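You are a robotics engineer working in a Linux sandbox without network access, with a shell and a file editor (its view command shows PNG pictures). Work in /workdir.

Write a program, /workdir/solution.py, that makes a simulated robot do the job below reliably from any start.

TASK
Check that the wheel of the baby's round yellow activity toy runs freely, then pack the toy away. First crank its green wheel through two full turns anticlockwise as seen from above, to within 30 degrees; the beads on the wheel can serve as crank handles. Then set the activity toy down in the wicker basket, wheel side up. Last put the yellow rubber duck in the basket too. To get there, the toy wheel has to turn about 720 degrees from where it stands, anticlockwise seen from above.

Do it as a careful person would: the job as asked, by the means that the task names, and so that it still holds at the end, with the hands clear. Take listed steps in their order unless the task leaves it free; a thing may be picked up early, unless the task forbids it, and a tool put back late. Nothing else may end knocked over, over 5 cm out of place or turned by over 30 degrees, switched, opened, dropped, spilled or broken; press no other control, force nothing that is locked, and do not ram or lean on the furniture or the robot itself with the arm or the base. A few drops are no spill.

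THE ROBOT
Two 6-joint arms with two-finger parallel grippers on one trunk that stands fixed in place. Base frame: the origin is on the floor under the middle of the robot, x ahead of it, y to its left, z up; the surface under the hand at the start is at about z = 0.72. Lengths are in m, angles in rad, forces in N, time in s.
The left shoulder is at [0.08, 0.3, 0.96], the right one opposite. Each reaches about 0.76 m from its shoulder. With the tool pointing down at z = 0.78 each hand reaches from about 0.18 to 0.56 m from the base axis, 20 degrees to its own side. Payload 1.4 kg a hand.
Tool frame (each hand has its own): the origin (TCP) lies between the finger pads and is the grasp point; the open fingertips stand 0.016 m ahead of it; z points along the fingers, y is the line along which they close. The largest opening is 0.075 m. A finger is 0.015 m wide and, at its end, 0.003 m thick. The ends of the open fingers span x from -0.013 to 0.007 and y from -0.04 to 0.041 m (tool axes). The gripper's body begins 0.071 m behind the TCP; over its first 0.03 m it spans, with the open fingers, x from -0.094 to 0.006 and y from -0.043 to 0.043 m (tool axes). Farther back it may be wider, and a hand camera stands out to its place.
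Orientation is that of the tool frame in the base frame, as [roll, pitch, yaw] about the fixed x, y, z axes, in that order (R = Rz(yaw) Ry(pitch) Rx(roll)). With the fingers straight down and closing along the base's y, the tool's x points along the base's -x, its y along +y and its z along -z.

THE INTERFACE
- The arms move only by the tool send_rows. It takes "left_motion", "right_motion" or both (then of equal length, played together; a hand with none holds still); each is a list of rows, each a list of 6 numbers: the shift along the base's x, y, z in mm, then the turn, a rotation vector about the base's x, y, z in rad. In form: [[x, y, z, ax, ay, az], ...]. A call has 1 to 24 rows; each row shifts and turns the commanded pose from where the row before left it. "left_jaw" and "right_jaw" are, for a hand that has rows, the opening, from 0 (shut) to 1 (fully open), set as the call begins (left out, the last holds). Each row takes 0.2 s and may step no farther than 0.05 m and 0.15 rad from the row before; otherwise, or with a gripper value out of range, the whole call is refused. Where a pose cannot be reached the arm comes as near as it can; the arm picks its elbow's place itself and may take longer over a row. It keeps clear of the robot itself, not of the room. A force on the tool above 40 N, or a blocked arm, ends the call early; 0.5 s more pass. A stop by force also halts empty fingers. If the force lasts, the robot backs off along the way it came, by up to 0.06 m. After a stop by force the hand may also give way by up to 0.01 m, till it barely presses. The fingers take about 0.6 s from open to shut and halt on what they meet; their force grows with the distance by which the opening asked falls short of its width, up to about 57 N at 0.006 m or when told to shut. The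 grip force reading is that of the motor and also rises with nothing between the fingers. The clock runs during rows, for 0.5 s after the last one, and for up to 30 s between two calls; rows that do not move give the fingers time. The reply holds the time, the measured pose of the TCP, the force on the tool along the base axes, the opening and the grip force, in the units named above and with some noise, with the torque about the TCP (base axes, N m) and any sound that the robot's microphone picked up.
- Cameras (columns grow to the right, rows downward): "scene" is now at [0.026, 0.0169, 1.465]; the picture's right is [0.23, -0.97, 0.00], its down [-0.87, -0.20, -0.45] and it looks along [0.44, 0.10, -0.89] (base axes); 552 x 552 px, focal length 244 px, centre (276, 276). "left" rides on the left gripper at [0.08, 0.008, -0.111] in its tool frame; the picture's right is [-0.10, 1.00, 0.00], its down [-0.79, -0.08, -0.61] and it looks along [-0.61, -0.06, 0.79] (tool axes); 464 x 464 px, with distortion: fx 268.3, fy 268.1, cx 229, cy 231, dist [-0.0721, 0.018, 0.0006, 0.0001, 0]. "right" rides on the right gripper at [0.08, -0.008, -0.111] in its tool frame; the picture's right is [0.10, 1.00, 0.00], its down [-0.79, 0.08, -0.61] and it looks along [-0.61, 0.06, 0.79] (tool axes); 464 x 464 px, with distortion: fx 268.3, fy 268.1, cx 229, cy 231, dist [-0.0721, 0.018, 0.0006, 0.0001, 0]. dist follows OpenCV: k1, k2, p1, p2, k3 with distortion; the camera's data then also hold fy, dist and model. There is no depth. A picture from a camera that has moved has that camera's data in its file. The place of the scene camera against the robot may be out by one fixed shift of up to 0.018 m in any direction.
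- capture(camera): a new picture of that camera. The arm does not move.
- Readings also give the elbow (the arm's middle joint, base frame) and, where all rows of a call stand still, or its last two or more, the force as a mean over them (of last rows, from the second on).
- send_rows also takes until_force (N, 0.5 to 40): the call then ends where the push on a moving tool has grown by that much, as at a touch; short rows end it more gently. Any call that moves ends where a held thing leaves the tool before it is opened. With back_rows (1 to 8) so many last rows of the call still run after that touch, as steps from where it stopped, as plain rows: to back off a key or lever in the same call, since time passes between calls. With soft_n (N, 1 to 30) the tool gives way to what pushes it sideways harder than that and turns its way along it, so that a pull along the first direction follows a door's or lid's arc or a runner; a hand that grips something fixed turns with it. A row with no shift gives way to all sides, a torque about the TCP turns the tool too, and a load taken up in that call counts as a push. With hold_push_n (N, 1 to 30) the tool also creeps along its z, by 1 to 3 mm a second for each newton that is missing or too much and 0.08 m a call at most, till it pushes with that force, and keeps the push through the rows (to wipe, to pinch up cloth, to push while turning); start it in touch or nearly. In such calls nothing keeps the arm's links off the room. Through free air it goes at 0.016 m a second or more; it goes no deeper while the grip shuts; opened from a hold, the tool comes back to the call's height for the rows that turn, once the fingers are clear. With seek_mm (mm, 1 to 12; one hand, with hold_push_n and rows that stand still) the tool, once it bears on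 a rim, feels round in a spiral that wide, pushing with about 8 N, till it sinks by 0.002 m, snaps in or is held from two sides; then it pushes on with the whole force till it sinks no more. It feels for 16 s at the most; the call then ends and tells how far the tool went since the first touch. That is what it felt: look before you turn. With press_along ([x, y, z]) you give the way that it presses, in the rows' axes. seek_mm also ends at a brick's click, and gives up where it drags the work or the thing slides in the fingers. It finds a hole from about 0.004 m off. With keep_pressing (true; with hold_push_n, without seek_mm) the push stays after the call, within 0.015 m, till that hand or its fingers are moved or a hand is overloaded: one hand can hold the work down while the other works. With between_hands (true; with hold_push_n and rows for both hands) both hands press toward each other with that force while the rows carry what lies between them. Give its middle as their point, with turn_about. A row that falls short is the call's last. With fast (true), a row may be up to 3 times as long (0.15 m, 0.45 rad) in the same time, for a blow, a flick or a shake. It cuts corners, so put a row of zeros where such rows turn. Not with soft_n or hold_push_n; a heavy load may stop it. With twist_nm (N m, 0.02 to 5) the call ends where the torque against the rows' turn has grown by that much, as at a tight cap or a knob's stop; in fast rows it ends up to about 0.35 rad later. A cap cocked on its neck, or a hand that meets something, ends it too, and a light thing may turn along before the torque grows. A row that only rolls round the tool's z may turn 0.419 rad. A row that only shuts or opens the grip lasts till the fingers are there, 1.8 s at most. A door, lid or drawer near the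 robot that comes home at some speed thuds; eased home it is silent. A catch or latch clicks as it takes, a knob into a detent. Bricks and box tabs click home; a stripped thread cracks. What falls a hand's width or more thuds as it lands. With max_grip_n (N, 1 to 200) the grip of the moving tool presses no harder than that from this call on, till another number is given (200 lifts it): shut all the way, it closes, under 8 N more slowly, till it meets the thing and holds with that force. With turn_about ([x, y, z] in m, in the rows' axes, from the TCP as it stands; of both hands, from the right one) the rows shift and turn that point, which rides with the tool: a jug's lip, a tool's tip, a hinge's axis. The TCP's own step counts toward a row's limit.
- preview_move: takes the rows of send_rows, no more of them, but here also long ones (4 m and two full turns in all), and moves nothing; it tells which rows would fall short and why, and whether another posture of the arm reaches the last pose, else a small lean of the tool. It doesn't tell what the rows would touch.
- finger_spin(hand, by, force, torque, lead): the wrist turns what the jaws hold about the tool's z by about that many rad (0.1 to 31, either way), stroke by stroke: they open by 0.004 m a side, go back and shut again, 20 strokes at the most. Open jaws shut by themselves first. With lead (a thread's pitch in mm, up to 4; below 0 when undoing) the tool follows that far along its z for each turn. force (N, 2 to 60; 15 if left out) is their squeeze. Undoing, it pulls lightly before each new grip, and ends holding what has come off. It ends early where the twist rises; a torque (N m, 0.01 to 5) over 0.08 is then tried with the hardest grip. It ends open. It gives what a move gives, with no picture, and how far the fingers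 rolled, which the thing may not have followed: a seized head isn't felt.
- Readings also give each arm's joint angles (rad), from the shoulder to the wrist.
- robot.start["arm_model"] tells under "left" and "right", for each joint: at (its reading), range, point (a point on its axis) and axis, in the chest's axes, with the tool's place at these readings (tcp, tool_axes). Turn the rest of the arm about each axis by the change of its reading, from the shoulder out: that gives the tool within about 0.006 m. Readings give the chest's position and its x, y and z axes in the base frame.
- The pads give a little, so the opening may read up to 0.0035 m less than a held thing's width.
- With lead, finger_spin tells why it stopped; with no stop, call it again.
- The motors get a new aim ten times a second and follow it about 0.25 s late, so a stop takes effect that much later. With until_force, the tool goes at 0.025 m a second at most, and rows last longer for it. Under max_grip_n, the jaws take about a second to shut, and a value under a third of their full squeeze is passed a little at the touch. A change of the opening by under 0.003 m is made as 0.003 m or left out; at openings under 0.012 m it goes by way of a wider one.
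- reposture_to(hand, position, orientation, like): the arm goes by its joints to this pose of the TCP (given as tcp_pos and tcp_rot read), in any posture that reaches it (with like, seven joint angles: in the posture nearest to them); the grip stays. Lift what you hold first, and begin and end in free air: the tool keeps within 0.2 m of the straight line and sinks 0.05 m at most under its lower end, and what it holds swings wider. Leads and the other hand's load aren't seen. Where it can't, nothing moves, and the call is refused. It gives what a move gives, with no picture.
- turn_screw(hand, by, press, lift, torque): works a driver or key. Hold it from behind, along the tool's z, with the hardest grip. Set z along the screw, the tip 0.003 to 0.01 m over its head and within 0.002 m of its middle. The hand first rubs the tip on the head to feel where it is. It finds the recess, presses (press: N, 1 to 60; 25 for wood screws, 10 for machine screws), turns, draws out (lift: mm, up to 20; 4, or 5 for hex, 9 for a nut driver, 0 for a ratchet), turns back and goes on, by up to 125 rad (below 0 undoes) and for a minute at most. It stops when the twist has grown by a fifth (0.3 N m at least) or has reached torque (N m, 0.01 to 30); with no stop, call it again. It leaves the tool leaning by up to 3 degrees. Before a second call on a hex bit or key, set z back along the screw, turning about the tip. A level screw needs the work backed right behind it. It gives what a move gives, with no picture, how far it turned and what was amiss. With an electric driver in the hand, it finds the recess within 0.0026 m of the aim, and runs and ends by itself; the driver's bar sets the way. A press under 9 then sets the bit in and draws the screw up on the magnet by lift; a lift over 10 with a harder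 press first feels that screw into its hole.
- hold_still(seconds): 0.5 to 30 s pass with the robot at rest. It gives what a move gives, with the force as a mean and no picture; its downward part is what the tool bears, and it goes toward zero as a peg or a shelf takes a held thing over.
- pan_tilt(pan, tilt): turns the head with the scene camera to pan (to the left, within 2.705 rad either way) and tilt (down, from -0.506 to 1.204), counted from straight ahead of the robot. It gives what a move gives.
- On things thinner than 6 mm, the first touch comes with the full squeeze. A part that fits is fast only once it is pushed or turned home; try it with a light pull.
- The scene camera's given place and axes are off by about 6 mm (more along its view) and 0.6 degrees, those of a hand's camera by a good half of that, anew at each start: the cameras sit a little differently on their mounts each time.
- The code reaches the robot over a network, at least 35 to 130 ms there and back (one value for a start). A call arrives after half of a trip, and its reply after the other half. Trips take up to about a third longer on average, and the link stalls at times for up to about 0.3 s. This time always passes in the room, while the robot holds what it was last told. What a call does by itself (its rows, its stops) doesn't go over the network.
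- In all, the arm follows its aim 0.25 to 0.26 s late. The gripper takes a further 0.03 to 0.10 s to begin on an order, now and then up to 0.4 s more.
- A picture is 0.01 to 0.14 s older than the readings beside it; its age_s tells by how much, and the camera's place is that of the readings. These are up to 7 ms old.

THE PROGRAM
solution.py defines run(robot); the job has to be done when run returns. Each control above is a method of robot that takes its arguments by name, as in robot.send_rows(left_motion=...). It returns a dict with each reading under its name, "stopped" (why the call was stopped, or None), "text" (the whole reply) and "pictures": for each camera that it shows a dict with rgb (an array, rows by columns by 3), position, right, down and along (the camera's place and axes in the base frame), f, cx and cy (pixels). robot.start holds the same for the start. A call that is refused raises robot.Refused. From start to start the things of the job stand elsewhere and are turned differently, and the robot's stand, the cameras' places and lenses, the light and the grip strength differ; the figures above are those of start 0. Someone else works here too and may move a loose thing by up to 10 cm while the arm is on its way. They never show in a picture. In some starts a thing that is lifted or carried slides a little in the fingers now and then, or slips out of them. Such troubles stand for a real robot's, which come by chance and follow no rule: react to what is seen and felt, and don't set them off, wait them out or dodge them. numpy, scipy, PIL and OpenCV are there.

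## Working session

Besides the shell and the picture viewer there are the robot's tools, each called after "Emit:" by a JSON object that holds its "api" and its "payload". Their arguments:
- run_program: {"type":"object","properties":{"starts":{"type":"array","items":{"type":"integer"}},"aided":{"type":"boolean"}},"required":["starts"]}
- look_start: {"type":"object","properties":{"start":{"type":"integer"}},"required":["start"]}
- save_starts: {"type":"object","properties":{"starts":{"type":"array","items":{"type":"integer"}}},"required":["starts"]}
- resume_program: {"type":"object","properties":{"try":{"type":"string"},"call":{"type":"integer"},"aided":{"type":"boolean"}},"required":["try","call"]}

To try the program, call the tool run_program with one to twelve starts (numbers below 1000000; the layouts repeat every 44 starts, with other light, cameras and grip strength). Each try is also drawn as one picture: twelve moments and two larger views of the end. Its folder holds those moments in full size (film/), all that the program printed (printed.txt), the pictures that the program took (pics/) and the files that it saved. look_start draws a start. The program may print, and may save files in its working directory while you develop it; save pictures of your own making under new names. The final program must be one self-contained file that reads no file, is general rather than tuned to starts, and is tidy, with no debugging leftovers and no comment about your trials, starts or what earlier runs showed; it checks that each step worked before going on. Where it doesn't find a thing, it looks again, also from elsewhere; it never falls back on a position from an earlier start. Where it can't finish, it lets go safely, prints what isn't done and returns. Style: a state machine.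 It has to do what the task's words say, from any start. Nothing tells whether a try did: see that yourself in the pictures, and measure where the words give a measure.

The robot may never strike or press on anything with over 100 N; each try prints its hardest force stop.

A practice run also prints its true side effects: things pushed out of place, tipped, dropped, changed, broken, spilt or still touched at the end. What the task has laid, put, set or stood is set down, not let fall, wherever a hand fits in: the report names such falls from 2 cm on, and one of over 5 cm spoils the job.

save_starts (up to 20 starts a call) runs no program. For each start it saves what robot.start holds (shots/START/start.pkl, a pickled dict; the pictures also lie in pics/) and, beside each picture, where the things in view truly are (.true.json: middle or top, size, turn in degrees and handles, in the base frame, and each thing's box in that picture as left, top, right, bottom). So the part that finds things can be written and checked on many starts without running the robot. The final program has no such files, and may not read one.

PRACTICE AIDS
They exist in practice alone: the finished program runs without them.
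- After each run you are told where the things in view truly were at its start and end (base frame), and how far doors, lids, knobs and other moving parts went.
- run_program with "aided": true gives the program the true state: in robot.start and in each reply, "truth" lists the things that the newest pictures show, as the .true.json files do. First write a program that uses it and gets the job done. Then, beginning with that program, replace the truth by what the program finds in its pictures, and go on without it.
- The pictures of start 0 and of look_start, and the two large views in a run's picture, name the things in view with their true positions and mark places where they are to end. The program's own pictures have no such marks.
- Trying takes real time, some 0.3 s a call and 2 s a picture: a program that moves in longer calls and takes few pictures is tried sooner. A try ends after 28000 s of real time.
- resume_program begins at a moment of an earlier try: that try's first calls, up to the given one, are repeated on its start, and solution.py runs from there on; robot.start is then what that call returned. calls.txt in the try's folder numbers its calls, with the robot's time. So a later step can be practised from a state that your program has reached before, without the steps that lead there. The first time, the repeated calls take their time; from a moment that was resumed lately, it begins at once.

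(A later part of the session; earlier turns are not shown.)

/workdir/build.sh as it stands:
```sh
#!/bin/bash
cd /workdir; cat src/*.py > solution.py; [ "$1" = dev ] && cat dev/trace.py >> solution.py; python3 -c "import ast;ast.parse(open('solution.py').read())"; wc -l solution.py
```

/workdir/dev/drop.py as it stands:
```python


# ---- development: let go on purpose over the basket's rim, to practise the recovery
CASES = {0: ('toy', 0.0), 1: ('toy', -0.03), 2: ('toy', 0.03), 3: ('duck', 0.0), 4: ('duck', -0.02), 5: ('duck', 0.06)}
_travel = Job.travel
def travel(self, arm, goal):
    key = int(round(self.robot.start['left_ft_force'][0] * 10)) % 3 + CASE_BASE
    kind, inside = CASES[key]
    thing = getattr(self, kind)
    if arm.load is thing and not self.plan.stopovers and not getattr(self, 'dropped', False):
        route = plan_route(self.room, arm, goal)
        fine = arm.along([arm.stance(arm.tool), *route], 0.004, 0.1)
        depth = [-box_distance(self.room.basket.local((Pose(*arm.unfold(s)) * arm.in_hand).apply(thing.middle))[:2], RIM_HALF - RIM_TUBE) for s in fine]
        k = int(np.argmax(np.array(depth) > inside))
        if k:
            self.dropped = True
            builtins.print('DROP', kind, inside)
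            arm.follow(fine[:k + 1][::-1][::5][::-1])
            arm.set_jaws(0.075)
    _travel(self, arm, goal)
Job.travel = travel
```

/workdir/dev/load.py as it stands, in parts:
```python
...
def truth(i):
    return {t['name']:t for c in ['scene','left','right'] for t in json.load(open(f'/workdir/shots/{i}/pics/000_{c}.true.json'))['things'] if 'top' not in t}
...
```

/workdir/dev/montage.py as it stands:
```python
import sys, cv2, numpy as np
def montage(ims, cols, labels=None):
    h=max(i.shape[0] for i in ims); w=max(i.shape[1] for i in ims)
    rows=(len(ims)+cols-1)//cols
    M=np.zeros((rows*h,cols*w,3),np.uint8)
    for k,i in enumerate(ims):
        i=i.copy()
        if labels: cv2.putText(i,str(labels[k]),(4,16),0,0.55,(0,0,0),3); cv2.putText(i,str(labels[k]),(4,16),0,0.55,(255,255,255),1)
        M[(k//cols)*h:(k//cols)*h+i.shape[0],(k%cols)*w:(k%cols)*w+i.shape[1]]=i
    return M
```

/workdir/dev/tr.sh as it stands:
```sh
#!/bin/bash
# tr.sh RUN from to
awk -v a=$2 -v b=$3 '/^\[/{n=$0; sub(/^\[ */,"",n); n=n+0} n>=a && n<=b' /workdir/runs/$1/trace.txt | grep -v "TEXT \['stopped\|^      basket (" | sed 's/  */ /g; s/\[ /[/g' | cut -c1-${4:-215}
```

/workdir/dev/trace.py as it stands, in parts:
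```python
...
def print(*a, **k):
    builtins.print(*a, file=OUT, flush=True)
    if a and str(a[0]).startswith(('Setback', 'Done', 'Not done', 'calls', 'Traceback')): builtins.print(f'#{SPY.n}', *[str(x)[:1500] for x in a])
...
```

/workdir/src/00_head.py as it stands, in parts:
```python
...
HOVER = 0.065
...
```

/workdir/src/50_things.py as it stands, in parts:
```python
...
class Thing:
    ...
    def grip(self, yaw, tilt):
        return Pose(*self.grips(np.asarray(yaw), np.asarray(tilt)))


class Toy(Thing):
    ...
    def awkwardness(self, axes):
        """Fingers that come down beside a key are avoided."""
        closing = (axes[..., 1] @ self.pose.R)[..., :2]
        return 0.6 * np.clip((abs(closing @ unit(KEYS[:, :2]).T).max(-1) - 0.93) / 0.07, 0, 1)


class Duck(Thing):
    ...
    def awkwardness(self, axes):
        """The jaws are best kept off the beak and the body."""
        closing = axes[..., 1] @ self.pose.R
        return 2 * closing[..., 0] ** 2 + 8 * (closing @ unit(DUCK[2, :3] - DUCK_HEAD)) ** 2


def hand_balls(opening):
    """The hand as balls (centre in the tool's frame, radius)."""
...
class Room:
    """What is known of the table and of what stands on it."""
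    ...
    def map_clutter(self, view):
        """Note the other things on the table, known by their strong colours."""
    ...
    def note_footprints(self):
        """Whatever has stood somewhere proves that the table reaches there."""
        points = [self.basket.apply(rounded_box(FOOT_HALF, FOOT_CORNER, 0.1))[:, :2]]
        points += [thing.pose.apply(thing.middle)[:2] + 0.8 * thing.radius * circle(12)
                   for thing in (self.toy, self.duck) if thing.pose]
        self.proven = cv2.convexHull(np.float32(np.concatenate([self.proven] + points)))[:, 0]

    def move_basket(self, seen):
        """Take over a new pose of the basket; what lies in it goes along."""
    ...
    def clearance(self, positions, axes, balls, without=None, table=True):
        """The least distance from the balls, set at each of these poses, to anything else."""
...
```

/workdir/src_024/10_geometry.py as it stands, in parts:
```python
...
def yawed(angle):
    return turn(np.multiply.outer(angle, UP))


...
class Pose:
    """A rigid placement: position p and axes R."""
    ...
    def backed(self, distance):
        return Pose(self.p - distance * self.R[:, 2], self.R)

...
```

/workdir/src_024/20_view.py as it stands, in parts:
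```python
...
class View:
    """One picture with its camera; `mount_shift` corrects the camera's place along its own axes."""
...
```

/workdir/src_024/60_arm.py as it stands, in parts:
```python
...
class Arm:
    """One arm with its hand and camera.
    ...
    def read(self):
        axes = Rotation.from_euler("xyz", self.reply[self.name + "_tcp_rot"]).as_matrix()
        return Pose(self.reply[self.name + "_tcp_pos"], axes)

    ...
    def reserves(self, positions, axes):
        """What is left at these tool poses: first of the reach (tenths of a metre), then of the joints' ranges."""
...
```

Emit:
{"api": "run_program", "payload": {"starts": [0,3,7,22,1,17]}}

```text
start 0: the program ran to its end; ended at 425 s after 348 calls; force stops 0; side effects: none; picture: runs/026_start0/film.png
truly, at the start (base frame, m): toy wheel middle [0.562, -0.077, 0.759], turned to 0.0 degrees (shut 0.0, open 180.0); baby activity toy middle [0.561, -0.079, 0.736], turned 154.0 degrees; wicker basket top [0.361, 0.223, 0.728], turned 10.0 degrees; rubber duck middle [0.572, -0.269, 0.758], turned 16.0 degrees; wicker basket middle [0.361, 0.223, 0.785], turned 10.0 degrees; toy car middle [0.35, -0.42, 0.751], turned -90.0 degrees; right toy key middle [0.537, -0.025, 0.754], slid to -0.0 (shut 0.0, open 0.003); screwdriver middle [0.718, 0.351, 0.733], turned 42.0 degrees; left toy key middle [0.618, -0.065, 0.754], slid to -0.0 (shut 0.0, open 0.003); screwdriver middle [0.68, -0.568, 0.731], turned 84.0 degrees; loose right pink cabinet door middle [0.692, 0.627, 0.855], turned 132.0 degrees
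truly, at the end (base frame, m): toy wheel middle [0.414, 0.227, 0.767], turned to 721.9 degrees (shut 0.0, open 180.0); baby activity toy middle [0.415, 0.225, 0.744], turned -171.0 degrees; wicker basket top [0.361, 0.223, 0.728], turned 10.0 degrees; rubber duck middle [0.268, 0.232, 0.766], turned 123.0 degrees; wicker basket middle [0.361, 0.223, 0.785], turned 10.0 degrees; toy car middle [0.35, -0.42, 0.751], turned -90.0 degrees; right toy key middle [0.364, 0.255, 0.762], slid to -0.0 (shut 0.0, open 0.003)
truly, parts that move: toy wheel turns from 0 (shut) to 180 (open) degrees: 0 at the start, 0 to 724.1 on the way, 721.9 at the end; right toy key slides from 0 (shut) to 3 (open) mm: -0 at the start, -0 to -0 on the way, -0 at the end; left toy key slides from 0 (shut) to 3 (open) mm: -0 at the start, -0 to -0 on the way, -0 at the end; loose left panel upper front barb slides from 0 (shut) to 4 (open) mm: -0 at the start, -0 to -0 on the way, -0 at the end; right pink door pivot pin slides from 0 (shut) to 8 (open) mm: -0 at the start, -0 to -0 on the way, -0 at the end; left teal door pivot pin slides from 0 (shut) to 8 (open) mm: -0 at the start, -0 to -0 on the way, -0 at the end; left pink door pivot pin slides from 0 (shut) to 8 (open) mm: -0 at the start, -0 to -0 on the way, -0 at the end; left pink door handle screw turns from 0 (shut) to 720 (open) degrees: -0 at the start, -0 to -0 on the way, -0 at the end
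DROP toy 0.0
#180 Setback: the activity toy slipped out of the left hand
#348 Done: the wheel turned 723 degrees; the toy and the duck are in the basket.
#348 calls 348 time 424.9 cpu 23

start 3: the program ran to its end; ended at 393 s after 350 calls; force stops 0; side effects: none; picture: runs/026_start3/film.png
truly, at the start (base frame, m): toy wheel middle [0.459, -0.182, 0.759], turned to 0.0 degrees (shut 0.0, open 180.0); baby activity toy middle [0.461, -0.182, 0.736], turned -101.0 degrees; wicker basket top [0.443, 0.291, 0.728], turned -3.0 degrees; rubber duck middle [0.656, -0.298, 0.758], turned 116.0 degrees; wicker basket middle [0.443, 0.291, 0.785], turned -3.0 degrees; right toy key middle [0.415, -0.219, 0.754], slid to -0.0 (shut 0.0, open 0.003); toy car middle [0.45, -0.37, 0.751], turned -90.0 degrees; left toy key middle [0.432, -0.131, 0.754], slid to -0.0 (shut 0.0, open 0.003); screwdriver middle [0.818, 0.401, 0.733], turned 42.0 degrees
truly, at the end (base frame, m): toy wheel middle [0.493, 0.285, 0.767], turned to 716.4 degrees (shut 0.0, open 180.0); baby activity toy middle [0.495, 0.285, 0.744], turned -89.0 degrees; wicker basket top [0.443, 0.291, 0.728], turned -3.0 degrees; rubber duck middle [0.352, 0.255, 0.766], turned 158.0 degrees; wicker basket middle [0.443, 0.291, 0.785], turned -3.0 degrees; toy car middle [0.45, -0.37, 0.751], turned -90.0 degrees; left toy key middle [0.456, 0.329, 0.762], slid to -0.0 (shut 0.0, open 0.003)
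truly, parts that move: toy wheel turns from 0 (shut) to 180 (open) degrees: 0 at the start, -0.1 to 719.5 on the way, 716.4 at the end; right toy key slides from 0 (shut) to 3 (open) mm: -0 at the start, -0 to -0 on the way, -0 at the end; left toy key slides from 0 (shut) to 3 (open) mm: -0 at the start, -0 to -0 on the way, -0 at the end; left teal door pivot pin slides from 0 (shut) to 8 (open) mm: -0 at the start, -0 to -0 on the way, -0 at the end; left teal door handle screw turns from 0 (shut) to 720 (open) degrees: -0 at the start, -0 to -0 on the way, -0 at the end; left pink door pivot pin slides from 0 (shut) to 8 (open) mm: -0 at the start, -0 to -0 on the way, -0 at the end; right orange cabinet door turns from 0 (shut) to 150 (open) degrees: 0 at the start, 0 to 0 on the way, 0 at the end
DROP toy 0.0
#208 Setback: the activity toy slipped out of the left hand
#350 Done: the wheel turned 716 degrees; the toy and the duck are in the basket.
#350 calls 350 time 393.3 cpu 33

start 7: the program ran to its end; ended at 344 s after 307 calls; force stops 0; side effects: baby toy tipped; baby toy was dropped, not set down; baby activity toy was let fall 10 cm into its place; picture: runs/026_start7/film.png
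truly, at the start (base frame, m): toy wheel middle [0.392, -0.045, 0.759], turned to 0.0 degrees (shut 0.0, open 180.0); baby activity toy middle [0.392, -0.043, 0.736], turned -5.0 degrees; wicker basket top [0.388, 0.225, 0.728], turned -178.0 degrees; rubber duck middle [0.58, -0.268, 0.758], turned 2.0 degrees; wicker basket middle [0.388, 0.225, 0.785], turned -178.0 degrees; toy car middle [0.3, -0.32, 0.751], turned -90.0 degrees; right toy key middle [0.434, -0.085, 0.754], slid to -0.0 (shut 0.0, open 0.003); left toy key middle [0.344, -0.077, 0.754], slid to -0.0 (shut 0.0, open 0.003); screwdriver middle [0.63, -0.468, 0.731], turned 84.0 degrees; screwdriver middle [0.668, 0.451, 0.733], turned 42.0 degrees; left teal door pivot pin middle [0.604, 0.547, 0.733], slid to -0.0 (shut 0.0, open 0.008); left teal door handle screw middle [0.598, 0.582, 0.754], turned to -0.0 degrees (shut 0.0, open 720.0); left pink door pivot pin middle [0.647, 0.577, 0.785], slid to -0.0 (shut 0.0, open 0.008)
truly, at the end (base frame, m): baby activity toy middle [0.46, -0.055, 0.754], turned -4.0 degrees; wicker basket top [0.388, 0.225, 0.728], turned -178.0 degrees; rubber duck middle [0.58, -0.268, 0.758], turned 2.0 degrees; wicker basket middle [0.388, 0.225, 0.785], turned -178.0 degrees; toy car middle [0.3, -0.32, 0.751], turned -90.0 degrees; cabinet top panel middle [0.284, -0.815, 0.74], turned -94.0 degrees
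truly, parts that move: toy wheel turns from 0 (shut) to 180 (open) degrees: 0 at the start, 0 to 711 on the way, 704.2 at the end; right toy key slides from 0 (shut) to 3 (open) mm: -0 at the start, -0 to -0 on the way, -0 at the end; left toy key slides from 0 (shut) to 3 (open) mm: -0 at the start, -0 to -0 on the way, -0 at the end; left teal door pivot pin slides from 0 (shut) to 8 (open) mm: -0 at the start, -0 to -0 on the way, -0 at the end; left teal door handle screw turns from 0 (shut) to 720 (open) degrees: -0 at the start, -0 to -0 on the way, -0 at the end; left pink door pivot pin slides from 0 (shut) to 8 (open) mm: -0 at the start, -0 to -0 on the way, -0 at the end
DROP toy -0.03
#165 Setback: the activity toy slipped out of the left hand
#202 Setback: the activity toy is nowhere to be seen
#237 Setback: the activity toy is nowhere to be seen
#272 Setback: the activity toy is nowhere to be seen
#307 Setback: the activity toy is nowhere to be seen
#307 Not done: setting the toy down in the basket; putting the duck in the basket
#307 calls 307 time 344.2 cpu 10

start 22: the program ran to its end; ended at 341 s after 297 calls; force stops 0; side effects: baby toy tipped; baby toy was dropped, not set down; baby activity toy was let fall 10 cm into its place; picture: runs/026_start22/film.png
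truly, at the start (base frame, m): toy wheel middle [0.295, -0.043, 0.759], turned to 0.0 degrees (shut 0.0, open 180.0); baby activity toy middle [0.293, -0.042, 0.736], turned 66.0 degrees; wicker basket top [0.401, 0.237, 0.728], turned 171.0 degrees; rubber duck middle [0.59, -0.12, 0.758], turned -139.0 degrees; wicker basket middle [0.401, 0.237, 0.785], turned 171.0 degrees; toy car middle [0.35, -0.37, 0.751], turned -90.0 degrees; left toy key middle [0.31, -0.099, 0.754], slid to -0.0 (shut 0.0, open 0.003); right toy key middle [0.346, -0.016, 0.754], slid to -0.0 (shut 0.0, open 0.003); screwdriver middle [0.718, 0.401, 0.733], turned 42.0 degrees; left teal door handle screw middle [0.648, 0.532, 0.754], turned to -0.0 degrees (shut 0.0, open 720.0); left pink door handle screw middle [0.69, 0.562, 0.806], turned to -0.0 degrees (shut 0.0, open 720.0)
truly, at the end (base frame, m): baby activity toy middle [0.314, -0.074, 0.754], turned -85.0 degrees; wicker basket top [0.401, 0.237, 0.728], turned 171.0 degrees; rubber duck middle [0.59, -0.12, 0.758], turned -139.0 degrees; wicker basket middle [0.401, 0.237, 0.785], turned 171.0 degrees; toy car middle [0.35, -0.37, 0.751], turned -90.0 degrees; cabinet top panel middle [0.334, -0.865, 0.74], turned -94.0 degrees
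truly, parts that move: toy wheel turns from 0 (shut) to 180 (open) degrees: 0 at the start, 0 to 722.9 on the way, 626.8 at the end; left toy key slides from 0 (shut) to 3 (open) mm: -0 at the start, -0 to -0 on the way, -0 at the end; right toy key slides from 0 (shut) to 3 (open) mm: -0 at the start, -0 to -0 on the way, -0 at the end; left teal door handle screw turns from 0 (shut) to 720 (open) degrees: -0 at the start, -0 to -0 on the way, -0 at the end; left pink door handle screw turns from 0 (shut) to 720 (open) degrees: -0 at the start, -0 to -0 on the way, -0 at the end; left teal door pivot pin slides from 0 (shut) to 8 (open) mm: -0 at the start, -0 to -0 on the way, -0 at the end; right pink door pivot pin slides from 0 (shut) to 8 (open) mm: -0 at the start, -0 to -0 on the way, -0 at the end
DROP toy -0.03
#155 Setback: the activity toy slipped out of the left hand
#192 Setback: the activity toy is nowhere to be seen
#227 Setback: the activity toy is nowhere to be seen
#262 Setback: the activity toy is nowhere to be seen
#297 Setback: the activity toy is nowhere to be seen
#297 Not done: setting the toy down in the basket; putting the duck in the basket
#297 calls 297 time 340.7 cpu 9

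start 1: the program ran to its end; ended at 404 s after 372 calls; force stops 0; side effects: baby toy was dropped, not set down; baby activity toy was let fall 17 cm into its place; picture: runs/026_start1/film.png
truly, at the start (base frame, m): toy wheel middle [0.549, -0.192, 0.759], turned to 0.0 degrees (shut 0.0, open 180.0); baby activity toy middle [0.549, -0.19, 0.736], turned 6.0 degrees; wicker basket top [0.435, 0.203, 0.728], turned 66.0 degrees; rubber duck middle [0.504, -0.396, 0.758], turned 144.0 degrees; wicker basket middle [0.435, 0.203, 0.785], turned 66.0 degrees; toy car middle [0.4, -0.42, 0.751], turned -90.0 degrees; left toy key middle [0.508, -0.233, 0.754], slid to -0.0 (shut 0.0, open 0.003); right toy key middle [0.598, -0.223, 0.754], slid to -0.0 (shut 0.0, open 0.003); screwdriver middle [0.768, 0.351, 0.733], turned 42.0 degrees; screwdriver middle [0.73, -0.568, 0.731], turned 84.0 degrees
truly, at the end (base frame, m): toy wheel middle [0.416, 0.153, 0.767], turned to 705.3 degrees (shut 0.0, open 180.0); baby activity toy middle [0.415, 0.155, 0.744], turned 20.0 degrees; wicker basket top [0.434, 0.203, 0.728], turned 65.0 degrees; rubber duck middle [0.475, 0.288, 0.766], turned -144.0 degrees; wicker basket middle [0.434, 0.203, 0.785], turned 65.0 degrees; toy car middle [0.4, -0.42, 0.751], turned -90.0 degrees
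truly, parts that move: toy wheel turns from 0 (shut) to 180 (open) degrees: 0 at the start, 0 to 716.3 on the way, 705.3 at the end; left toy key slides from 0 (shut) to 3 (open) mm: -0 at the start, -0 to -0 on the way, -0 at the end; right toy key slides from 0 (shut) to 3 (open) mm: -0 at the start, -0 to -0 on the way, -0 at the end
DROP toy 0.03
#284 Setback: the activity toy slipped out of the left hand
#372 Done: the wheel turned 705 degrees; the toy and the duck are in the basket.
#372 calls 372 time 403.6 cpu 20

start 17: the program ran to its end; ended at 367 s after 350 calls; force stops 0; side effects: baby toy tipped; baby toy was dropped, not set down; baby activity toy was let fall 13 cm into its place; picture: runs/026_start17/film.png
truly, at the start (base frame, m): toy wheel middle [0.413, 0.02, 0.759], turned to 0.0 degrees (shut 0.0, open 180.0); baby activity toy middle [0.411, 0.02, 0.736], turned 92.0 degrees; wicker basket top [0.444, 0.272, 0.728], turned 173.0 degrees; rubber duck middle [0.452, -0.166, 0.758], turned -122.0 degrees; wicker basket middle [0.444, 0.272, 0.785], turned 173.0 degrees; toy car middle [0.35, -0.37, 0.751], turned -90.0 degrees; right toy key middle [0.447, 0.066, 0.754], slid to -0.0 (shut 0.0, open 0.003); left toy key middle [0.451, -0.024, 0.754], slid to -0.0 (shut 0.0, open 0.003); screwdriver middle [0.68, -0.518, 0.731], turned 84.0 degrees; screwdriver middle [0.718, 0.401, 0.733], turned 42.0 degrees
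truly, at the end (base frame, m): baby activity toy middle [0.496, 0.274, 0.762], turned -104.0 degrees; rubber duck middle [0.365, -0.185, 0.758], turned -131.0 degrees; wicker basket middle [0.444, 0.273, 0.785], turned 173.0 degrees; toy car middle [0.35, -0.37, 0.751], turned -90.0 degrees; right pink door pivot pin middle [0.508, 0.65, 0.866], slid to -0.0 (shut 0.0, open 0.008); cabinet top panel middle [0.334, -0.865, 0.74], turned -94.0 degrees
truly, parts that move: toy wheel turns from 0 (shut) to 180 (open) degrees: 0 at the start, 0 to 769.2 on the way, 767.8 at the end; right toy key slides from 0 (shut) to 3 (open) mm: -0 at the start, -0 to -0 on the way, -0 at the end; left toy key slides from 0 (shut) to 3 (open) mm: -0 at the start, -0 to -0 on the way, -0 at the end; right pink door pivot pin slides from 0 (shut) to 8 (open) mm: -0 at the start, -0 to -0 on the way, -0 at the end
#107 Setback: the fingers missed the activity toy
DROP toy 0.03
#208 Setback: the activity toy slipped out of the left hand
#245 Setback: the activity toy is nowhere to be seen
#280 Setback: the activity toy is nowhere to be seen
#315 Setback: the activity toy is nowhere to be seen
#350 Setback: the activity toy is nowhere to be seen
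#350 Not done: setting the toy down in the basket; putting the duck in the basket
#350 calls 350 time 366.8 cpu 10
```

```bash
cd /workdir; ./build.sh dev; (echo; echo "CASE_BASE = 3"; cat dev/drop.py) >> solution.py
```

```text
1765 solution.py
```

Emit:
{"api": "run_program", "payload": {"starts": [4,8,11,13,5,6]}}

```text
start 4: the program ran to its end; ended at 328 s after 285 calls; force stops 0; side effects: none; picture: runs/027_start4/film.png
truly, at the start (base frame, m): toy wheel middle [0.603, -0.18, 0.759], turned to 0.0 degrees (shut 0.0, open 180.0); baby activity toy middle [0.604, -0.178, 0.736], turned -37.0 degrees; wicker basket top [0.474, 0.214, 0.728], turned -180.0 degrees; rubber duck middle [0.716, -0.399, 0.758], turned 37.0 degrees; wicker basket middle [0.474, 0.214, 0.785], turned -180.0 degrees; toy car middle [0.45, -0.47, 0.751], turned -90.0 degrees; right toy key middle [0.617, -0.235, 0.754], slid to -0.0 (shut 0.0, open 0.003); right pink door pivot pin middle [0.608, 0.55, 0.866], slid to -0.0 (shut 0.0, open 0.008); right pink door handle screw middle [0.641, 0.533, 0.884], turned to 0.0 degrees (shut 0.0, open 720.0); screwdriver middle [0.818, 0.301, 0.733], turned 42.0 degrees; right teal door pivot pin middle [0.678, 0.614, 0.759], slid to -0.0 (shut 0.0, open 0.008)
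truly, at the end (base frame, m): toy wheel middle [0.531, 0.213, 0.767], turned to 711.4 degrees (shut 0.0, open 180.0); baby activity toy middle [0.531, 0.215, 0.745], turned 6.0 degrees; wicker basket top [0.474, 0.214, 0.728], turned -179.0 degrees; rubber duck middle [0.716, -0.399, 0.758], turned 37.0 degrees; wicker basket middle [0.474, 0.214, 0.785], turned -179.0 degrees; toy car middle [0.45, -0.47, 0.751], turned -90.0 degrees
truly, parts that move: toy wheel turns from 0 (shut) to 180 (open) degrees: 0 at the start, -0.2 to 715.1 on the way, 711.4 at the end; right toy key slides from 0 (shut) to 3 (open) mm: -0 at the start, -0 to -0 on the way, -0 at the end; right pink door pivot pin slides from 0 (shut) to 8 (open) mm: -0 at the start, -0 to -0 on the way, -0 at the end; right pink door handle screw turns from 0 (shut) to 720 (open) degrees: 0 at the start, 0 to 0 on the way, 0 at the end; right teal door pivot pin slides from 0 (shut) to 8 (open) mm: -0 at the start, -0 to -0 on the way, -0 at the end; left toy key slides from 0 (shut) to 3 (open) mm: -0 at the start, -0 to -0 on the way, -0 at the end; right orange cabinet door turns from 0 (shut) to 150 (open) degrees: 0 at the start, 0 to 0 on the way, 0 at the end
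#268 Setback: no arm can get at the rubber duck
#272 Setback: no arm can get at the rubber duck
#273 Setback: no arm can get at the rubber duck
#274 Setback: no arm can get at the rubber duck
#275 Setback: no arm can get at the rubber duck
#276 Setback: no arm can get at the rubber duck
#277 Setback: no arm can get at the rubber duck
#278 Setback: no arm can get at the rubber duck
#279 Setback: no arm can get at the rubber duck
#280 Setback: no arm can get at the rubber duck
#281 Setback: no arm can get at the rubber duck
#282 Setback: no arm can get at the rubber duck
#283 Setback: no arm can get at the rubber duck
#284 Setback: no arm can get at the rubber duck
#285 Setback: no arm can get at the rubber duck
#285 Not done: putting the duck in the basket
#285 calls 285 time 301.1 cpu 40

start 8: the program ran to its end; ended at 314 s after 257 calls; force stops 0; side effects: none; picture: runs/027_start8/film.png
truly, at the start (base frame, m): toy wheel middle [0.429, -0.075, 0.759], turned to 0.0 degrees (shut 0.0, open 180.0); baby activity toy middle [0.427, -0.075, 0.736], turned 104.0 degrees; wicker basket top [0.482, 0.285, 0.728], turned 0.0 degrees; rubber duck middle [0.667, -0.264, 0.758], turned -102.0 degrees; wicker basket middle [0.482, 0.285, 0.785], turned 0.0 degrees; toy car middle [0.45, -0.37, 0.751], turned -90.0 degrees; left toy key middle [0.475, -0.109, 0.754], slid to -0.0 (shut 0.0, open 0.003); right toy key middle [0.453, -0.022, 0.754], slid to -0.0 (shut 0.0, open 0.003); screwdriver middle [0.818, 0.401, 0.733], turned 42.0 degrees
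truly, at the end (base frame, m): toy wheel middle [0.535, 0.285, 0.767], turned to 714.2 degrees (shut 0.0, open 180.0); baby activity toy middle [0.533, 0.285, 0.744], turned 86.0 degrees; wicker basket top [0.482, 0.285, 0.728], turned 0.0 degrees; rubber duck middle [0.412, 0.327, 0.766], turned -9.0 degrees; wicker basket middle [0.482, 0.285, 0.785], turned 0.0 degrees; toy car middle [0.45, -0.37, 0.751], turned -90.0 degrees
truly, parts that move: toy wheel turns from 0 (shut) to 180 (open) degrees: 0 at the start, 0 to 721.4 on the way, 714.2 at the end; left toy key slides from 0 (shut) to 3 (open) mm: -0 at the start, -0 to -0 on the way, -0 at the end; right toy key slides from 0 (shut) to 3 (open) mm: -0 at the start, -0 to -0 on the way, -0 at the end; left teal door pivot pin slides from 0 (shut) to 8 (open) mm: -0 at the start, -0 to -0 on the way, -0 at the end; right orange cabinet door turns from 0 (shut) to 150 (open) degrees: 0 at the start, 0 to 0 on the way, 0 at the end
DROP duck 0.0
#234 Setback: the rubber duck slipped out of the left hand
#257 Done: the wheel turned 714 degrees; the toy and the duck are in the basket.
#257 calls 257 time 313.7 cpu 25

start 11: the program ran to its end; ended at 533 s after 401 calls; force stops 0; side effects: none; picture: runs/027_start11/film.png
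truly, at the start (base frame, m): toy wheel middle [0.415, -0.105, 0.759], turned to 0.0 degrees (shut 0.0, open 180.0); baby activity toy middle [0.415, -0.103, 0.736], turned 0.0 degrees; wicker basket top [0.408, 0.239, 0.728], turned -14.0 degrees; rubber duck middle [0.692, -0.289, 0.758], turned -158.0 degrees; wicker basket middle [0.408, 0.239, 0.785], turned -14.0 degrees; toy car middle [0.4, -0.42, 0.751], turned -90.0 degrees; left toy key middle [0.37, -0.141, 0.754], slid to -0.0 (shut 0.0, open 0.003); right toy key middle [0.46, -0.141, 0.754], slid to -0.0 (shut 0.0, open 0.003); screwdriver middle [0.768, 0.351, 0.733], turned 42.0 degrees; screwdriver middle [0.73, -0.568, 0.731], turned 84.0 degrees
truly, at the end (base frame, m): toy wheel middle [0.47, 0.22, 0.767], turned to 715.3 degrees (shut 0.0, open 180.0); baby activity toy middle [0.471, 0.222, 0.744], turned -20.0 degrees; wicker basket top [0.408, 0.239, 0.728], turned -14.0 degrees; rubber duck middle [0.311, 0.246, 0.766], turned 126.0 degrees; wicker basket middle [0.408, 0.239, 0.785], turned -14.0 degrees; toy car middle [0.4, -0.42, 0.751], turned -90.0 degrees
truly, parts that move: toy wheel turns from 0 (shut) to 180 (open) degrees: 0 at the start, 0 to 716.5 on the way, 715.3 at the end; left toy key slides from 0 (shut) to 3 (open) mm: -0 at the start, -0 to -0 on the way, -0 at the end; right toy key slides from 0 (shut) to 3 (open) mm: -0 at the start, -0 to -0 on the way, -0 at the end; right orange cabinet door turns from 0 (shut) to 150 (open) degrees: 0 at the start, 0 to 0 on the way, 0 at the end; left orange cabinet door turns from 0 (shut) to 150 (open) degrees: 0 at the start, 0 to 0 on the way, 0 at the end; right orange door handle screw turns from 0 (shut) to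 720 (open) degrees: 0 at the start, 0 to 0 on the way, 0 at the end
#193 Setback: the activity toy slipped out of the left hand
DROP duck -0.02
#305 Setback: the rubber duck slipped out of the left hand
#401 Done: the wheel turned 716 degrees; the toy and the duck are in the basket.
#401 calls 401 time 532.7 cpu 52

start 13: the program ran to its end; ended at 470 s after 370 calls; force stops 0; side effects: none; picture: runs/027_start13/film.png
truly, at the start (base frame, m): toy wheel middle [0.431, -0.178, 0.759], turned to 0.0 degrees (shut 0.0, open 180.0); baby activity toy middle [0.43, -0.177, 0.736], turned 46.0 degrees; wicker basket top [0.406, 0.168, 0.728], turned 4.0 degrees; rubber duck middle [0.693, -0.262, 0.758], turned -151.0 degrees; wicker basket middle [0.406, 0.168, 0.785], turned 4.0 degrees; left toy key middle [0.426, -0.236, 0.754], slid to -0.0 (shut 0.0, open 0.003); toy car middle [0.4, -0.42, 0.751], turned -90.0 degrees; right toy key middle [0.489, -0.171, 0.754], slid to -0.0 (shut 0.0, open 0.003); screwdriver middle [0.768, 0.351, 0.733], turned 42.0 degrees; screwdriver middle [0.73, -0.568, 0.731], turned 84.0 degrees
truly, at the end (base frame, m): toy wheel middle [0.358, 0.164, 0.767], turned to 716.6 degrees (shut 0.0, open 180.0); baby activity toy middle [0.358, 0.166, 0.744], turned 6.0 degrees; wicker basket top [0.407, 0.173, 0.728], turned 5.0 degrees; rubber duck middle [0.499, 0.212, 0.766], turned -101.0 degrees; wicker basket middle [0.407, 0.173, 0.785], turned 5.0 degrees; toy car middle [0.4, -0.42, 0.751], turned -90.0 degrees
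truly, parts that move: toy wheel turns from 0 (shut) to 180 (open) degrees: 0 at the start, 0 to 719.1 on the way, 716.6 at the end; left toy key slides from 0 (shut) to 3 (open) mm: -0 at the start, -0 to -0 on the way, -0 at the end; right toy key slides from 0 (shut) to 3 (open) mm: -0 at the start, -0 to -0 on the way, -0 at the end; right orange cabinet door turns from 0 (shut) to 150 (open) degrees: 0 at the start, 0 to 0 on the way, 0 at the end; right orange door handle screw turns from 0 (shut) to 720 (open) degrees: 0 at the start, 0 to 0 on the way, 0 at the end; left orange cabinet door turns from 0 (shut) to 150 (open) degrees: 0 at the start, 0 to 0 on the way, 0 at the end; left teal door pivot pin slides from 0 (shut) to 8 (open) mm: -0 at the start, -0 to -0 on the way, -0 at the end; left pink door pivot pin slides from 0 (shut) to 8 (open) mm: -0 at the start, -0 to -0 on the way, -0 at the end
#230 Setback: the rubber duck slipped out of the right hand
DROP duck -0.02
#295 Setback: the rubber duck slipped out of the left hand
#370 Done: the wheel turned 717 degrees; the toy and the duck are in the basket.
#370 calls 370 time 469.9 cpu 53

start 5: the program ran to its end; ended at 341 s after 284 calls; force stops 0; side effects: none; picture: runs/027_start5/film.png
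truly, at the start (base frame, m): toy wheel middle [0.46, -0.003, 0.759], turned to 0.0 degrees (shut 0.0, open 180.0); baby activity toy middle [0.46, -0.005, 0.736], turned -173.0 degrees; wicker basket top [0.428, 0.356, 0.728], turned 167.0 degrees; rubber duck middle [0.522, -0.175, 0.758], turned 139.0 degrees; wicker basket middle [0.428, 0.356, 0.785], turned 167.0 degrees; toy car middle [0.35, -0.32, 0.751], turned -90.0 degrees; right toy key middle [0.411, 0.027, 0.754], slid to -0.0 (shut 0.0, open 0.003); left toy key middle [0.5, 0.038, 0.754], slid to -0.0 (shut 0.0, open 0.003); left teal door handle screw middle [0.648, 0.582, 0.754], turned to -0.0 degrees (shut 0.0, open 720.0); left pink door pivot pin middle [0.697, 0.577, 0.785], slid to -0.0 (shut 0.0, open 0.008); left pink door handle screw middle [0.69, 0.612, 0.806], turned to -0.0 degrees (shut 0.0, open 720.0)
truly, at the end (base frame, m): toy wheel middle [0.475, 0.34, 0.767], turned to 715.0 degrees (shut 0.0, open 180.0); baby activity toy middle [0.474, 0.338, 0.744], turned 175.0 degrees; wicker basket top [0.428, 0.356, 0.728], turned 167.0 degrees; rubber duck middle [0.32, 0.415, 0.766], turned -82.0 degrees; wicker basket middle [0.428, 0.356, 0.785], turned 167.0 degrees; toy car middle [0.35, -0.32, 0.751], turned -90.0 degrees; cabinet top panel middle [0.334, -0.815, 0.74], turned -94.0 degrees; right toy key middle [0.433, 0.38, 0.762], slid to -0.0 (shut 0.0, open 0.003)
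truly, parts that move: toy wheel turns from 0 (shut) to 180 (open) degrees: 0 at the start, 0 to 719.5 on the way, 715 at the end; right toy key slides from 0 (shut) to 3 (open) mm: -0 at the start, -0 to -0 on the way, -0 at the end; left toy key slides from 0 (shut) to 3 (open) mm: -0 at the start, -0 to -0 on the way, -0 at the end; left teal door handle screw turns from 0 (shut) to 720 (open) degrees: -0 at the start, -0 to -0 on the way, -0 at the end; left pink door pivot pin slides from 0 (shut) to 8 (open) mm: -0 at the start, -0 to -0 on the way, -0 at the end; left pink door handle screw turns from 0 (shut) to 720 (open) degrees: -0 at the start, -0 to -0 on the way, -0 at the end; right pink door pivot pin slides from 0 (shut) to 8 (open) mm: -0 at the start, -0 to -0 on the way, -0 at the end; left teal door pivot pin slides from 0 (shut) to 8 (open) mm: -0 at the start, -0 to -0 on the way, -0 at the end
#196 Setback: the activity toy slipped out of the left hand
#197 Setback: the left arm stopped in row 1 (left hand): the held thing left the tool; the commanded pose is now the measured one
DROP duck 0.06
#264 Setback: the rubber duck slipped out of the left hand
#284 Done: the wheel turned 716 degrees; the toy and the duck are in the basket.
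#284 calls 284 time 341.2 cpu 23

start 6: the program ran to its end; ended at 430 s after 344 calls; force stops 0; side effects: rubber duck was dropped, not set down; rubber duck was let fall 16 cm into its place; picture: runs/027_start6/film.png
truly, at the start (base frame, m): toy wheel middle [0.384, -0.165, 0.759], turned to 0.0 degrees (shut 0.0, open 180.0); baby activity toy middle [0.382, -0.165, 0.736], turned 76.0 degrees; wicker basket top [0.414, 0.199, 0.728], turned -98.0 degrees; rubber duck middle [0.586, -0.264, 0.758], turned 21.0 degrees; wicker basket middle [0.414, 0.199, 0.785], turned -98.0 degrees; left toy key middle [0.408, -0.218, 0.754], slid to -0.0 (shut 0.0, open 0.003); toy car middle [0.35, -0.42, 0.751], turned -90.0 degrees; right toy key middle [0.43, -0.131, 0.754], slid to -0.0 (shut 0.0, open 0.003); screwdriver middle [0.718, 0.351, 0.733], turned 42.0 degrees; screwdriver middle [0.68, -0.568, 0.731], turned 84.0 degrees; loose right pink cabinet door middle [0.692, 0.627, 0.855], turned 132.0 degrees
truly, at the end (base frame, m): toy wheel middle [0.424, 0.249, 0.767], turned to 718.5 degrees (shut 0.0, open 180.0); baby activity toy middle [0.422, 0.248, 0.744], turned 102.0 degrees; wicker basket top [0.414, 0.199, 0.728], turned -98.0 degrees; rubber duck middle [0.388, 0.079, 0.766], turned -38.0 degrees; wicker basket middle [0.414, 0.199, 0.785], turned -98.0 degrees; toy car middle [0.35, -0.42, 0.751], turned -90.0 degrees; right toy key middle [0.45, 0.3, 0.762], slid to -0.0 (shut 0.0, open 0.003)
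truly, parts that move: toy wheel turns from 0 (shut) to 180 (open) degrees: 0 at the start, -0.1 to 721.1 on the way, 718.5 at the end; left toy key slides from 0 (shut) to 3 (open) mm: -0 at the start, -0 to -0 on the way, -0 at the end; right toy key slides from 0 (shut) to 3 (open) mm: -0 at the start, -0 to -0 on the way, -0 at the end; left teal door pivot pin slides from 0 (shut) to 8 (open) mm: -0 at the start, -0 to -0 on the way, -0 at the end; right orange cabinet door turns from 0 (shut) to 150 (open) degrees: 0 at the start, 0 to 0 on the way, 0 at the end; left orange cabinet door turns from 0 (shut) to 150 (open) degrees: 0 at the start, 0 to 0 on the way, 0 at the end
#245 Setback: the rubber duck slipped out of the right hand
#270 Setback: the rubber duck slipped out of the right hand
DROP duck 0.06
#333 Setback: the rubber duck slipped out of the left hand
#344 Done: the wheel turned 718 degrees; the toy and the duck are in the basket.
#344 calls 344 time 430.2 cpu 48
```

```bash
cd /workdir; dev/tr.sh 027_start4 235 275 | cut -c1-200; echo; grep -n "duck" runs/021_start92/trace.txt | head -12 | cut -c1-200; python3 dev/t_plan.py 4
```

```text
[236 254.1] carry_to_basket
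 #239 toy q 0.55 at [0.52 0.212 0.903] yaw -6 lean 1.3 in tool [0.4 0.2 14.2] turned 712.7 skew [1.7 -2.6] gap 0.0557 
 basket by head (array([0.475, 0.213, 0.719]), 1.4, 0.61)
 lowered: miss [5.8 1.7 -6.6] trail [1.7 2.6 10.4] z [136.5 112.5 91. 68. 43.7 20.4 16.5 13.3 10.4 6.2 3.2 -1.2 -3.1 -3.9 -4.4] Fz [1.1, -0.3, 1.0, -0.5, -0.5, -1.0, -1.0, -0.3, 0.4, -0.2, 0.8, 0.0, 1
[255 273.4] release
 #259 toy q 0.73 at [0.533 0.214 0.738] yaw 6 lean 0.0 in tool [-0.6 1.2 75.5] miss [-23.3 -12.2 56.3] turned 712.5 skew [0.7 -2.7] gap 0.0708 
[259 276.8] survey
 basket by head (array([0.475, 0.212, 0.721]), 1.3, 0.82)
[262 282.2] decide
 plan right rubber duck cost 23.2 yaw 8 tilt 56 stroke 0 stop True
[262 282.2] approach
 #268 duck q 0.76 at [0.725 -0.4 0.736] yaw 37 lean 0.0 in tool [13.9 4.7 80.4] miss [-54.6 -4.2 57.7] gap 0.0679 
[268 292.8] decide
Setback: no arm can get at the rubber duck
[268 292.8] recover
[269 296.4] survey
 basket by head (array([0.475, 0.212, 0.721]), 1.3, 0.79)
[272 301.1] decide
Setback: no arm can get at the rubber duck
[272 301.1] recover
[272 301.1] survey
 basket by head (array([0.474, 0.212, 0.721]), 1.3, 0.81)
[273 301.1] decide
Setback: no arm can get at the rubber duck
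[273 301.1] recover
[273 301.1] survey
 basket by head (array([0.475, 0.212, 0.721]), 1.3, 0.83)
[274 301.1] decide
Setback: no arm can get at the rubber duck
[274 301.1] recover
[274 301.1] survey
 basket by head (array([0.474, 0.212, 0.721]), 1.2, 0.83)
[275 301.1] decide
Setback: no arm can get at the rubber duck
[275 301.1] recover
[275 301.1] survey
 basket by head (array([0.474, 0.212, 0.721]), 1.3, 0.81)

3:      basket (array([0.489, 0.216]), 1.0) toy None duck None shift None [array([0., 0., 0.]), array([0., 0., 0.])]
7:      basket (array([0.475, 0.214]), 0.8) toy None duck None shift [-0.014 -0.002 -0.005] [array([ 1.311, -2.868,  0.   ]), array([0., 0., 0.])]
10:      basket (array([0.475, 0.214]), 0.8) toy [ 0.604 -0.181  0.72 ] duck [ 0.718 -0.401  0.72 ] shift [-0.014 -0.002 -0.005] [array([ 1.311, -2.868,  0.   ]), array([0., 0., 0.])]
32:      basket (array([0.475, 0.214]), 0.8) toy [ 0.48  -0.033  0.717] duck [ 0.718 -0.401  0.72 ] shift [-0.014 -0.002 -0.005] [array([ 1.311, -2.868,  0.   ]), array([ 1.52 , -3.186,  0.   ])]
103:      basket (array([0.475, 0.214]), 0.8) toy [ 0.468 -0.045  0.718] duck [ 0.718 -0.401  0.72 ] shift [-0.014 -0.002 -0.005] [array([ 1.311, -2.868,  0.   ]), array([-0.008, -2.052,  0.   ])]
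122:      basket (array([0.475, 0.214]), 0.8) toy [0.532 0.217 0.721] duck [ 0.718 -0.401  0.72 ] shift [-0.014 -0.002 -0.005] [array([ 1.166, -2.016,  0.   ]), array([-0.008, -2.052,  0.   ])]
124:      plan right rubber duck cost 22.7 yaw 8 tilt 56 stroke 0 stop True
126:      #243 duck q 0.72 at [ 0.726 -0.399  0.738] yaw 38 lean 0.0 in tool [11.   7.8 84.7] miss [-59.5  -7.3  58.1]  gap 0.068 
128:      plan right rubber duck cost 26.4 yaw 8 tilt 56 stroke 0 stop True
130:      #248 duck q 0.79 at [ 0.725 -0.398  0.739] yaw 41 lean 0.0 in tool [-4.9  5.3 71.2] miss [-56.9  -4.8  37.7]  gap 0.068 
132:      #250 duck q 0.75 at [ 0.726 -0.397  0.739] yaw 39 lean 0.0 in tool [ 1.5  2.9 31.6] miss [-20.9  -2.8  20.3]  gap 0.068 
133:      #252 duck q 0.74 at [ 0.727 -0.396  0.738] yaw 36 lean 0.0 in tool [-4.4  0.6  9.7] miss [-5.7 -0.6  3.4]  gap 0.068 
4 crank: r c12.7 y-23 t24 r0.33 STOP (stroke 11.0) -> [ 0.48 -0.03] clr 36 | r c3.8 y-83 t8 r0.37 stroke 180 
      toy: l c5.8 y9 t16 r0.27 in  -> [-0.05  0.  ] clr 43 | 
     duck: r c22.2 y8 t48 r0.14 STOP  -> [ 0.47 -0.  ] clr 25 | l c4.4 y-105 t-8 r0.38 in  -> [0.09 0.03] clr 20 |  5.9s
```

```bash
cd /workdir; ./build.sh dev >/dev/null; cat dev/load.py; grep -n "def tool_axes" -A8 src/10_geometry.py; grep -n "basket (" runs/027_start4/trace.txt | tail -1; cat > dev/t_far.py <<'E'
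exec(open('/workdir/dev/load.py').read())
class R: pass
def tp(t): return Pose([*t['centre'][:2],.72],yawed(np.radians(t['yaw'])))
i=4
r=R(); r.start=pickle.load(open(f'shots/{i}/start.pkl','rb')); T=truth(i)
arms=[Arm(r,h) for h in ('left','right')]; room=Room(); room.move_basket(tp(T['wicker basket'])); room.toy.pose=tp(T['baby activity toy']); room.duck.pose=tp(T['rubber duck'])
room.map_clutter(View(r.start['pictures']['scene'])); room.note_footprints()
room.toy.pose=Pose([0.533,0.214,0.728],np.eye(3))
a=arms[1]; a.skew=np.radians([-0.3,-2.,0]); d=room.duck
d.pose=Pose([0.725,-0.4,0.705],yawed(np.radians(37)))
for tilt in range(40,91,8):
  for yaw in (-20,-10,0,10):
    g=d.grip(np.radians(yaw),np.radians(tilt))
    print(tilt,yaw,a.reserves(g.p,g.R).round(2),'clr %.0f %.0f'%tuple(1000*room.clearance(q.p,q.R,hand_balls(d.opening),d) for q in (g,g.backed(HOVER))), 'awk %.1f'%d.awkwardness(g.R))
E
python3 dev/t_far.py
```

```text
import sys,pickle,time,json,glob,os; sys.path.insert(0,'/workdir/dev')
for f in sorted(glob.glob('/workdir/src/*.py')): exec(compile(open(f).read(),f,'exec'))
from montage import montage
np.set_printoptions(precision=4,suppress=True,linewidth=170)
def rpose(r,h): return Pose(r[h+'_tcp_pos'],Rotation.from_euler('xyz',r[h+'_tcp_rot']).as_matrix())
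def truth(i):
    return {t['name']:t for c in ['scene','left','right'] for t in json.load(open(f'/workdir/shots/{i}/pics/000_{c}.true.json'))['things'] if 'top' not in t}
def dots(view,pts,z=2,col=(255,0,255),im=None):
    if im is None: im=cv2.resize(np.clip(view.rgb[...,::-1],0,255).astype(np.uint8),None,fx=z,fy=z,interpolation=cv2.INTER_CUBIC)
    for p in pts:
        if abs(p).max()<5000: cv2.circle(im,tuple(int(v) for v in (p+.5)*z),1 if z<3 else 2,col,-1)
    return im
def runlog(d):
    return pickle.load(open(f'/workdir/runs/{d}/log.pkl','rb'))
def views(d,L=None):
    start,log,V=L or runlog(d); out=[]
    for n,name,p,R,before,held,toy in V:
        k=n-1
        while not (log[k][0]=='capture' and log[k][1]['camera']!='scene'): k-=1
        v=View(log[k][2]['pictures'][log[k][1]['camera']]); v.pose=Pose(p,R)
        out.append(dict(n=n,name=name,v=v,before=before and Pose(*before),held=held,toy=toy and Pose(*toy),truth={t['name']:t for t in log[k][2].get('truth',[]) if 'top' not in t}))
    return out
35:def tool_axes(yaw, tilt):
36-    """Fingers down, leaning by `tilt` toward the bearing `yaw`, with the jaws level."""
37-    return yawed(yaw) @ turn(np.multiply.outer(tilt, [0.0, -1.0, 0.0])) @ FINGERS_DOWN
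38-
39-
40-class Pose:
41-    """A rigid placement: position p and axes R."""
42-
43-    def __init__(self, p, R=np.eye(3)):
205:      basket (array([0.476, 0.213]), 0.3) toy [0.533 0.214 0.722] duck [ 0.725 -0.4    0.705] shift [ 0.012 -0.007 -0.019] [array([ 0.71, -2.73,  0.  ]), array([ 0.042, -2.22 ,  0.   ])]
40 -20 [-0.31  1.87  1.05  2.81  1.64  0.51  2.54  1.77] clr 25 75 awk 3.1
40 -10 [-0.29  2.02  1.17  2.81  1.68  0.51  2.54  1.77] clr 25 75 awk 2.4
40 0 [-0.3   1.95  1.1   2.81  1.67  0.51  2.54  1.77] clr 25 67 awk 1.6
40 10 [-0.34  1.79  0.98  2.81  1.61  0.51  2.54  1.77] clr 25 59 awk 0.9
48 -20 [-0.03  1.88  1.02  2.81  1.99  0.48  2.57  1.77] clr 23 67 awk 3.1
48 -10 [0.01 2.02 1.17 2.7  2.13 0.53 2.52 1.77] clr 23 67 awk 2.4
48 0 [-0.    1.96  1.08  2.81  2.01  0.48  2.57  1.77] clr 23 46 awk 1.6
48 10 [-0.06  1.82  0.93  2.81  1.96  0.48  2.57  1.77] clr 23 37 awk 0.9
56 -20 [0.22 1.91 0.99 2.22 2.96 0.72 2.33 1.77] clr 3 40 awk 3.1
56 -10 [0.26 2.03 1.16 2.17 3.05 0.74 2.31 1.77] clr 3 40 awk 2.4
56 0 [0.25 1.97 1.06 2.18 3.02 0.73 2.32 1.77] clr 3 37 awk 1.6
56 10 [0.18 1.85 0.89 2.27 2.87 0.69 2.36 1.77] clr 3 26 awk 0.9
64 -20 [0.43 1.93 0.96 1.99 2.55 0.77 2.28 1.77] clr -16 12 awk 3.1
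64 -10 [0.47 2.03 1.16 1.95 2.47 0.79 2.26 1.77] clr -16 12 awk 2.4
64 0 [0.46 1.99 1.05 1.96 2.5  0.78 2.27 1.77] clr -16 12 awk 1.6
64 10 [0.38 1.89 0.86 2.03 2.62 0.76 2.29 1.77] clr -16 12 awk 0.9
72 -20 [0.57 1.97 0.94 1.86 2.   0.77 2.28 1.77] clr -35 -15 awk 3.1
72 -10 [0.62 2.04 1.15 1.82 1.93 0.79 2.26 1.77] clr -35 -15 awk 2.4
72 0 [0.6  2.01 1.04 1.83 1.95 0.78 2.27 1.77] clr -35 -15 awk 1.6
72 10 [0.53 1.94 0.83 1.9  2.06 0.75 2.3  1.77] clr -35 -15 awk 0.9
80 -20 [0.65 2.   0.92 1.79 1.49 0.73 2.32 1.77] clr -54 -42 awk 3.1
80 -10 [0.69 2.04 1.15 1.76 1.43 0.74 2.31 1.77] clr -54 -42 awk 2.4
80 0 [0.68 2.03 1.03 1.77 1.45 0.73 2.32 1.77] clr -54 -42 awk 1.6
80 10 [0.6  1.99 0.81 1.83 1.55 0.71 2.34 1.77] clr -54 -42 awk 0.9
88 -20 [0.65 2.04 0.91 1.79 1.05 0.65 2.4  1.77] clr -71 -69 awk 3.1
88 -10 [0.7  2.05 1.14 1.76 1.   0.66 2.39 1.77] clr -71 -69 awk 2.4
88 0 [0.68 2.06 1.02 1.77 1.01 0.66 2.39 1.77] clr -71 -69 awk 1.6
88 10 [0.6  2.05 0.8  1.83 1.09 0.63 2.42 1.77] clr -71 -69 awk 0.9
```

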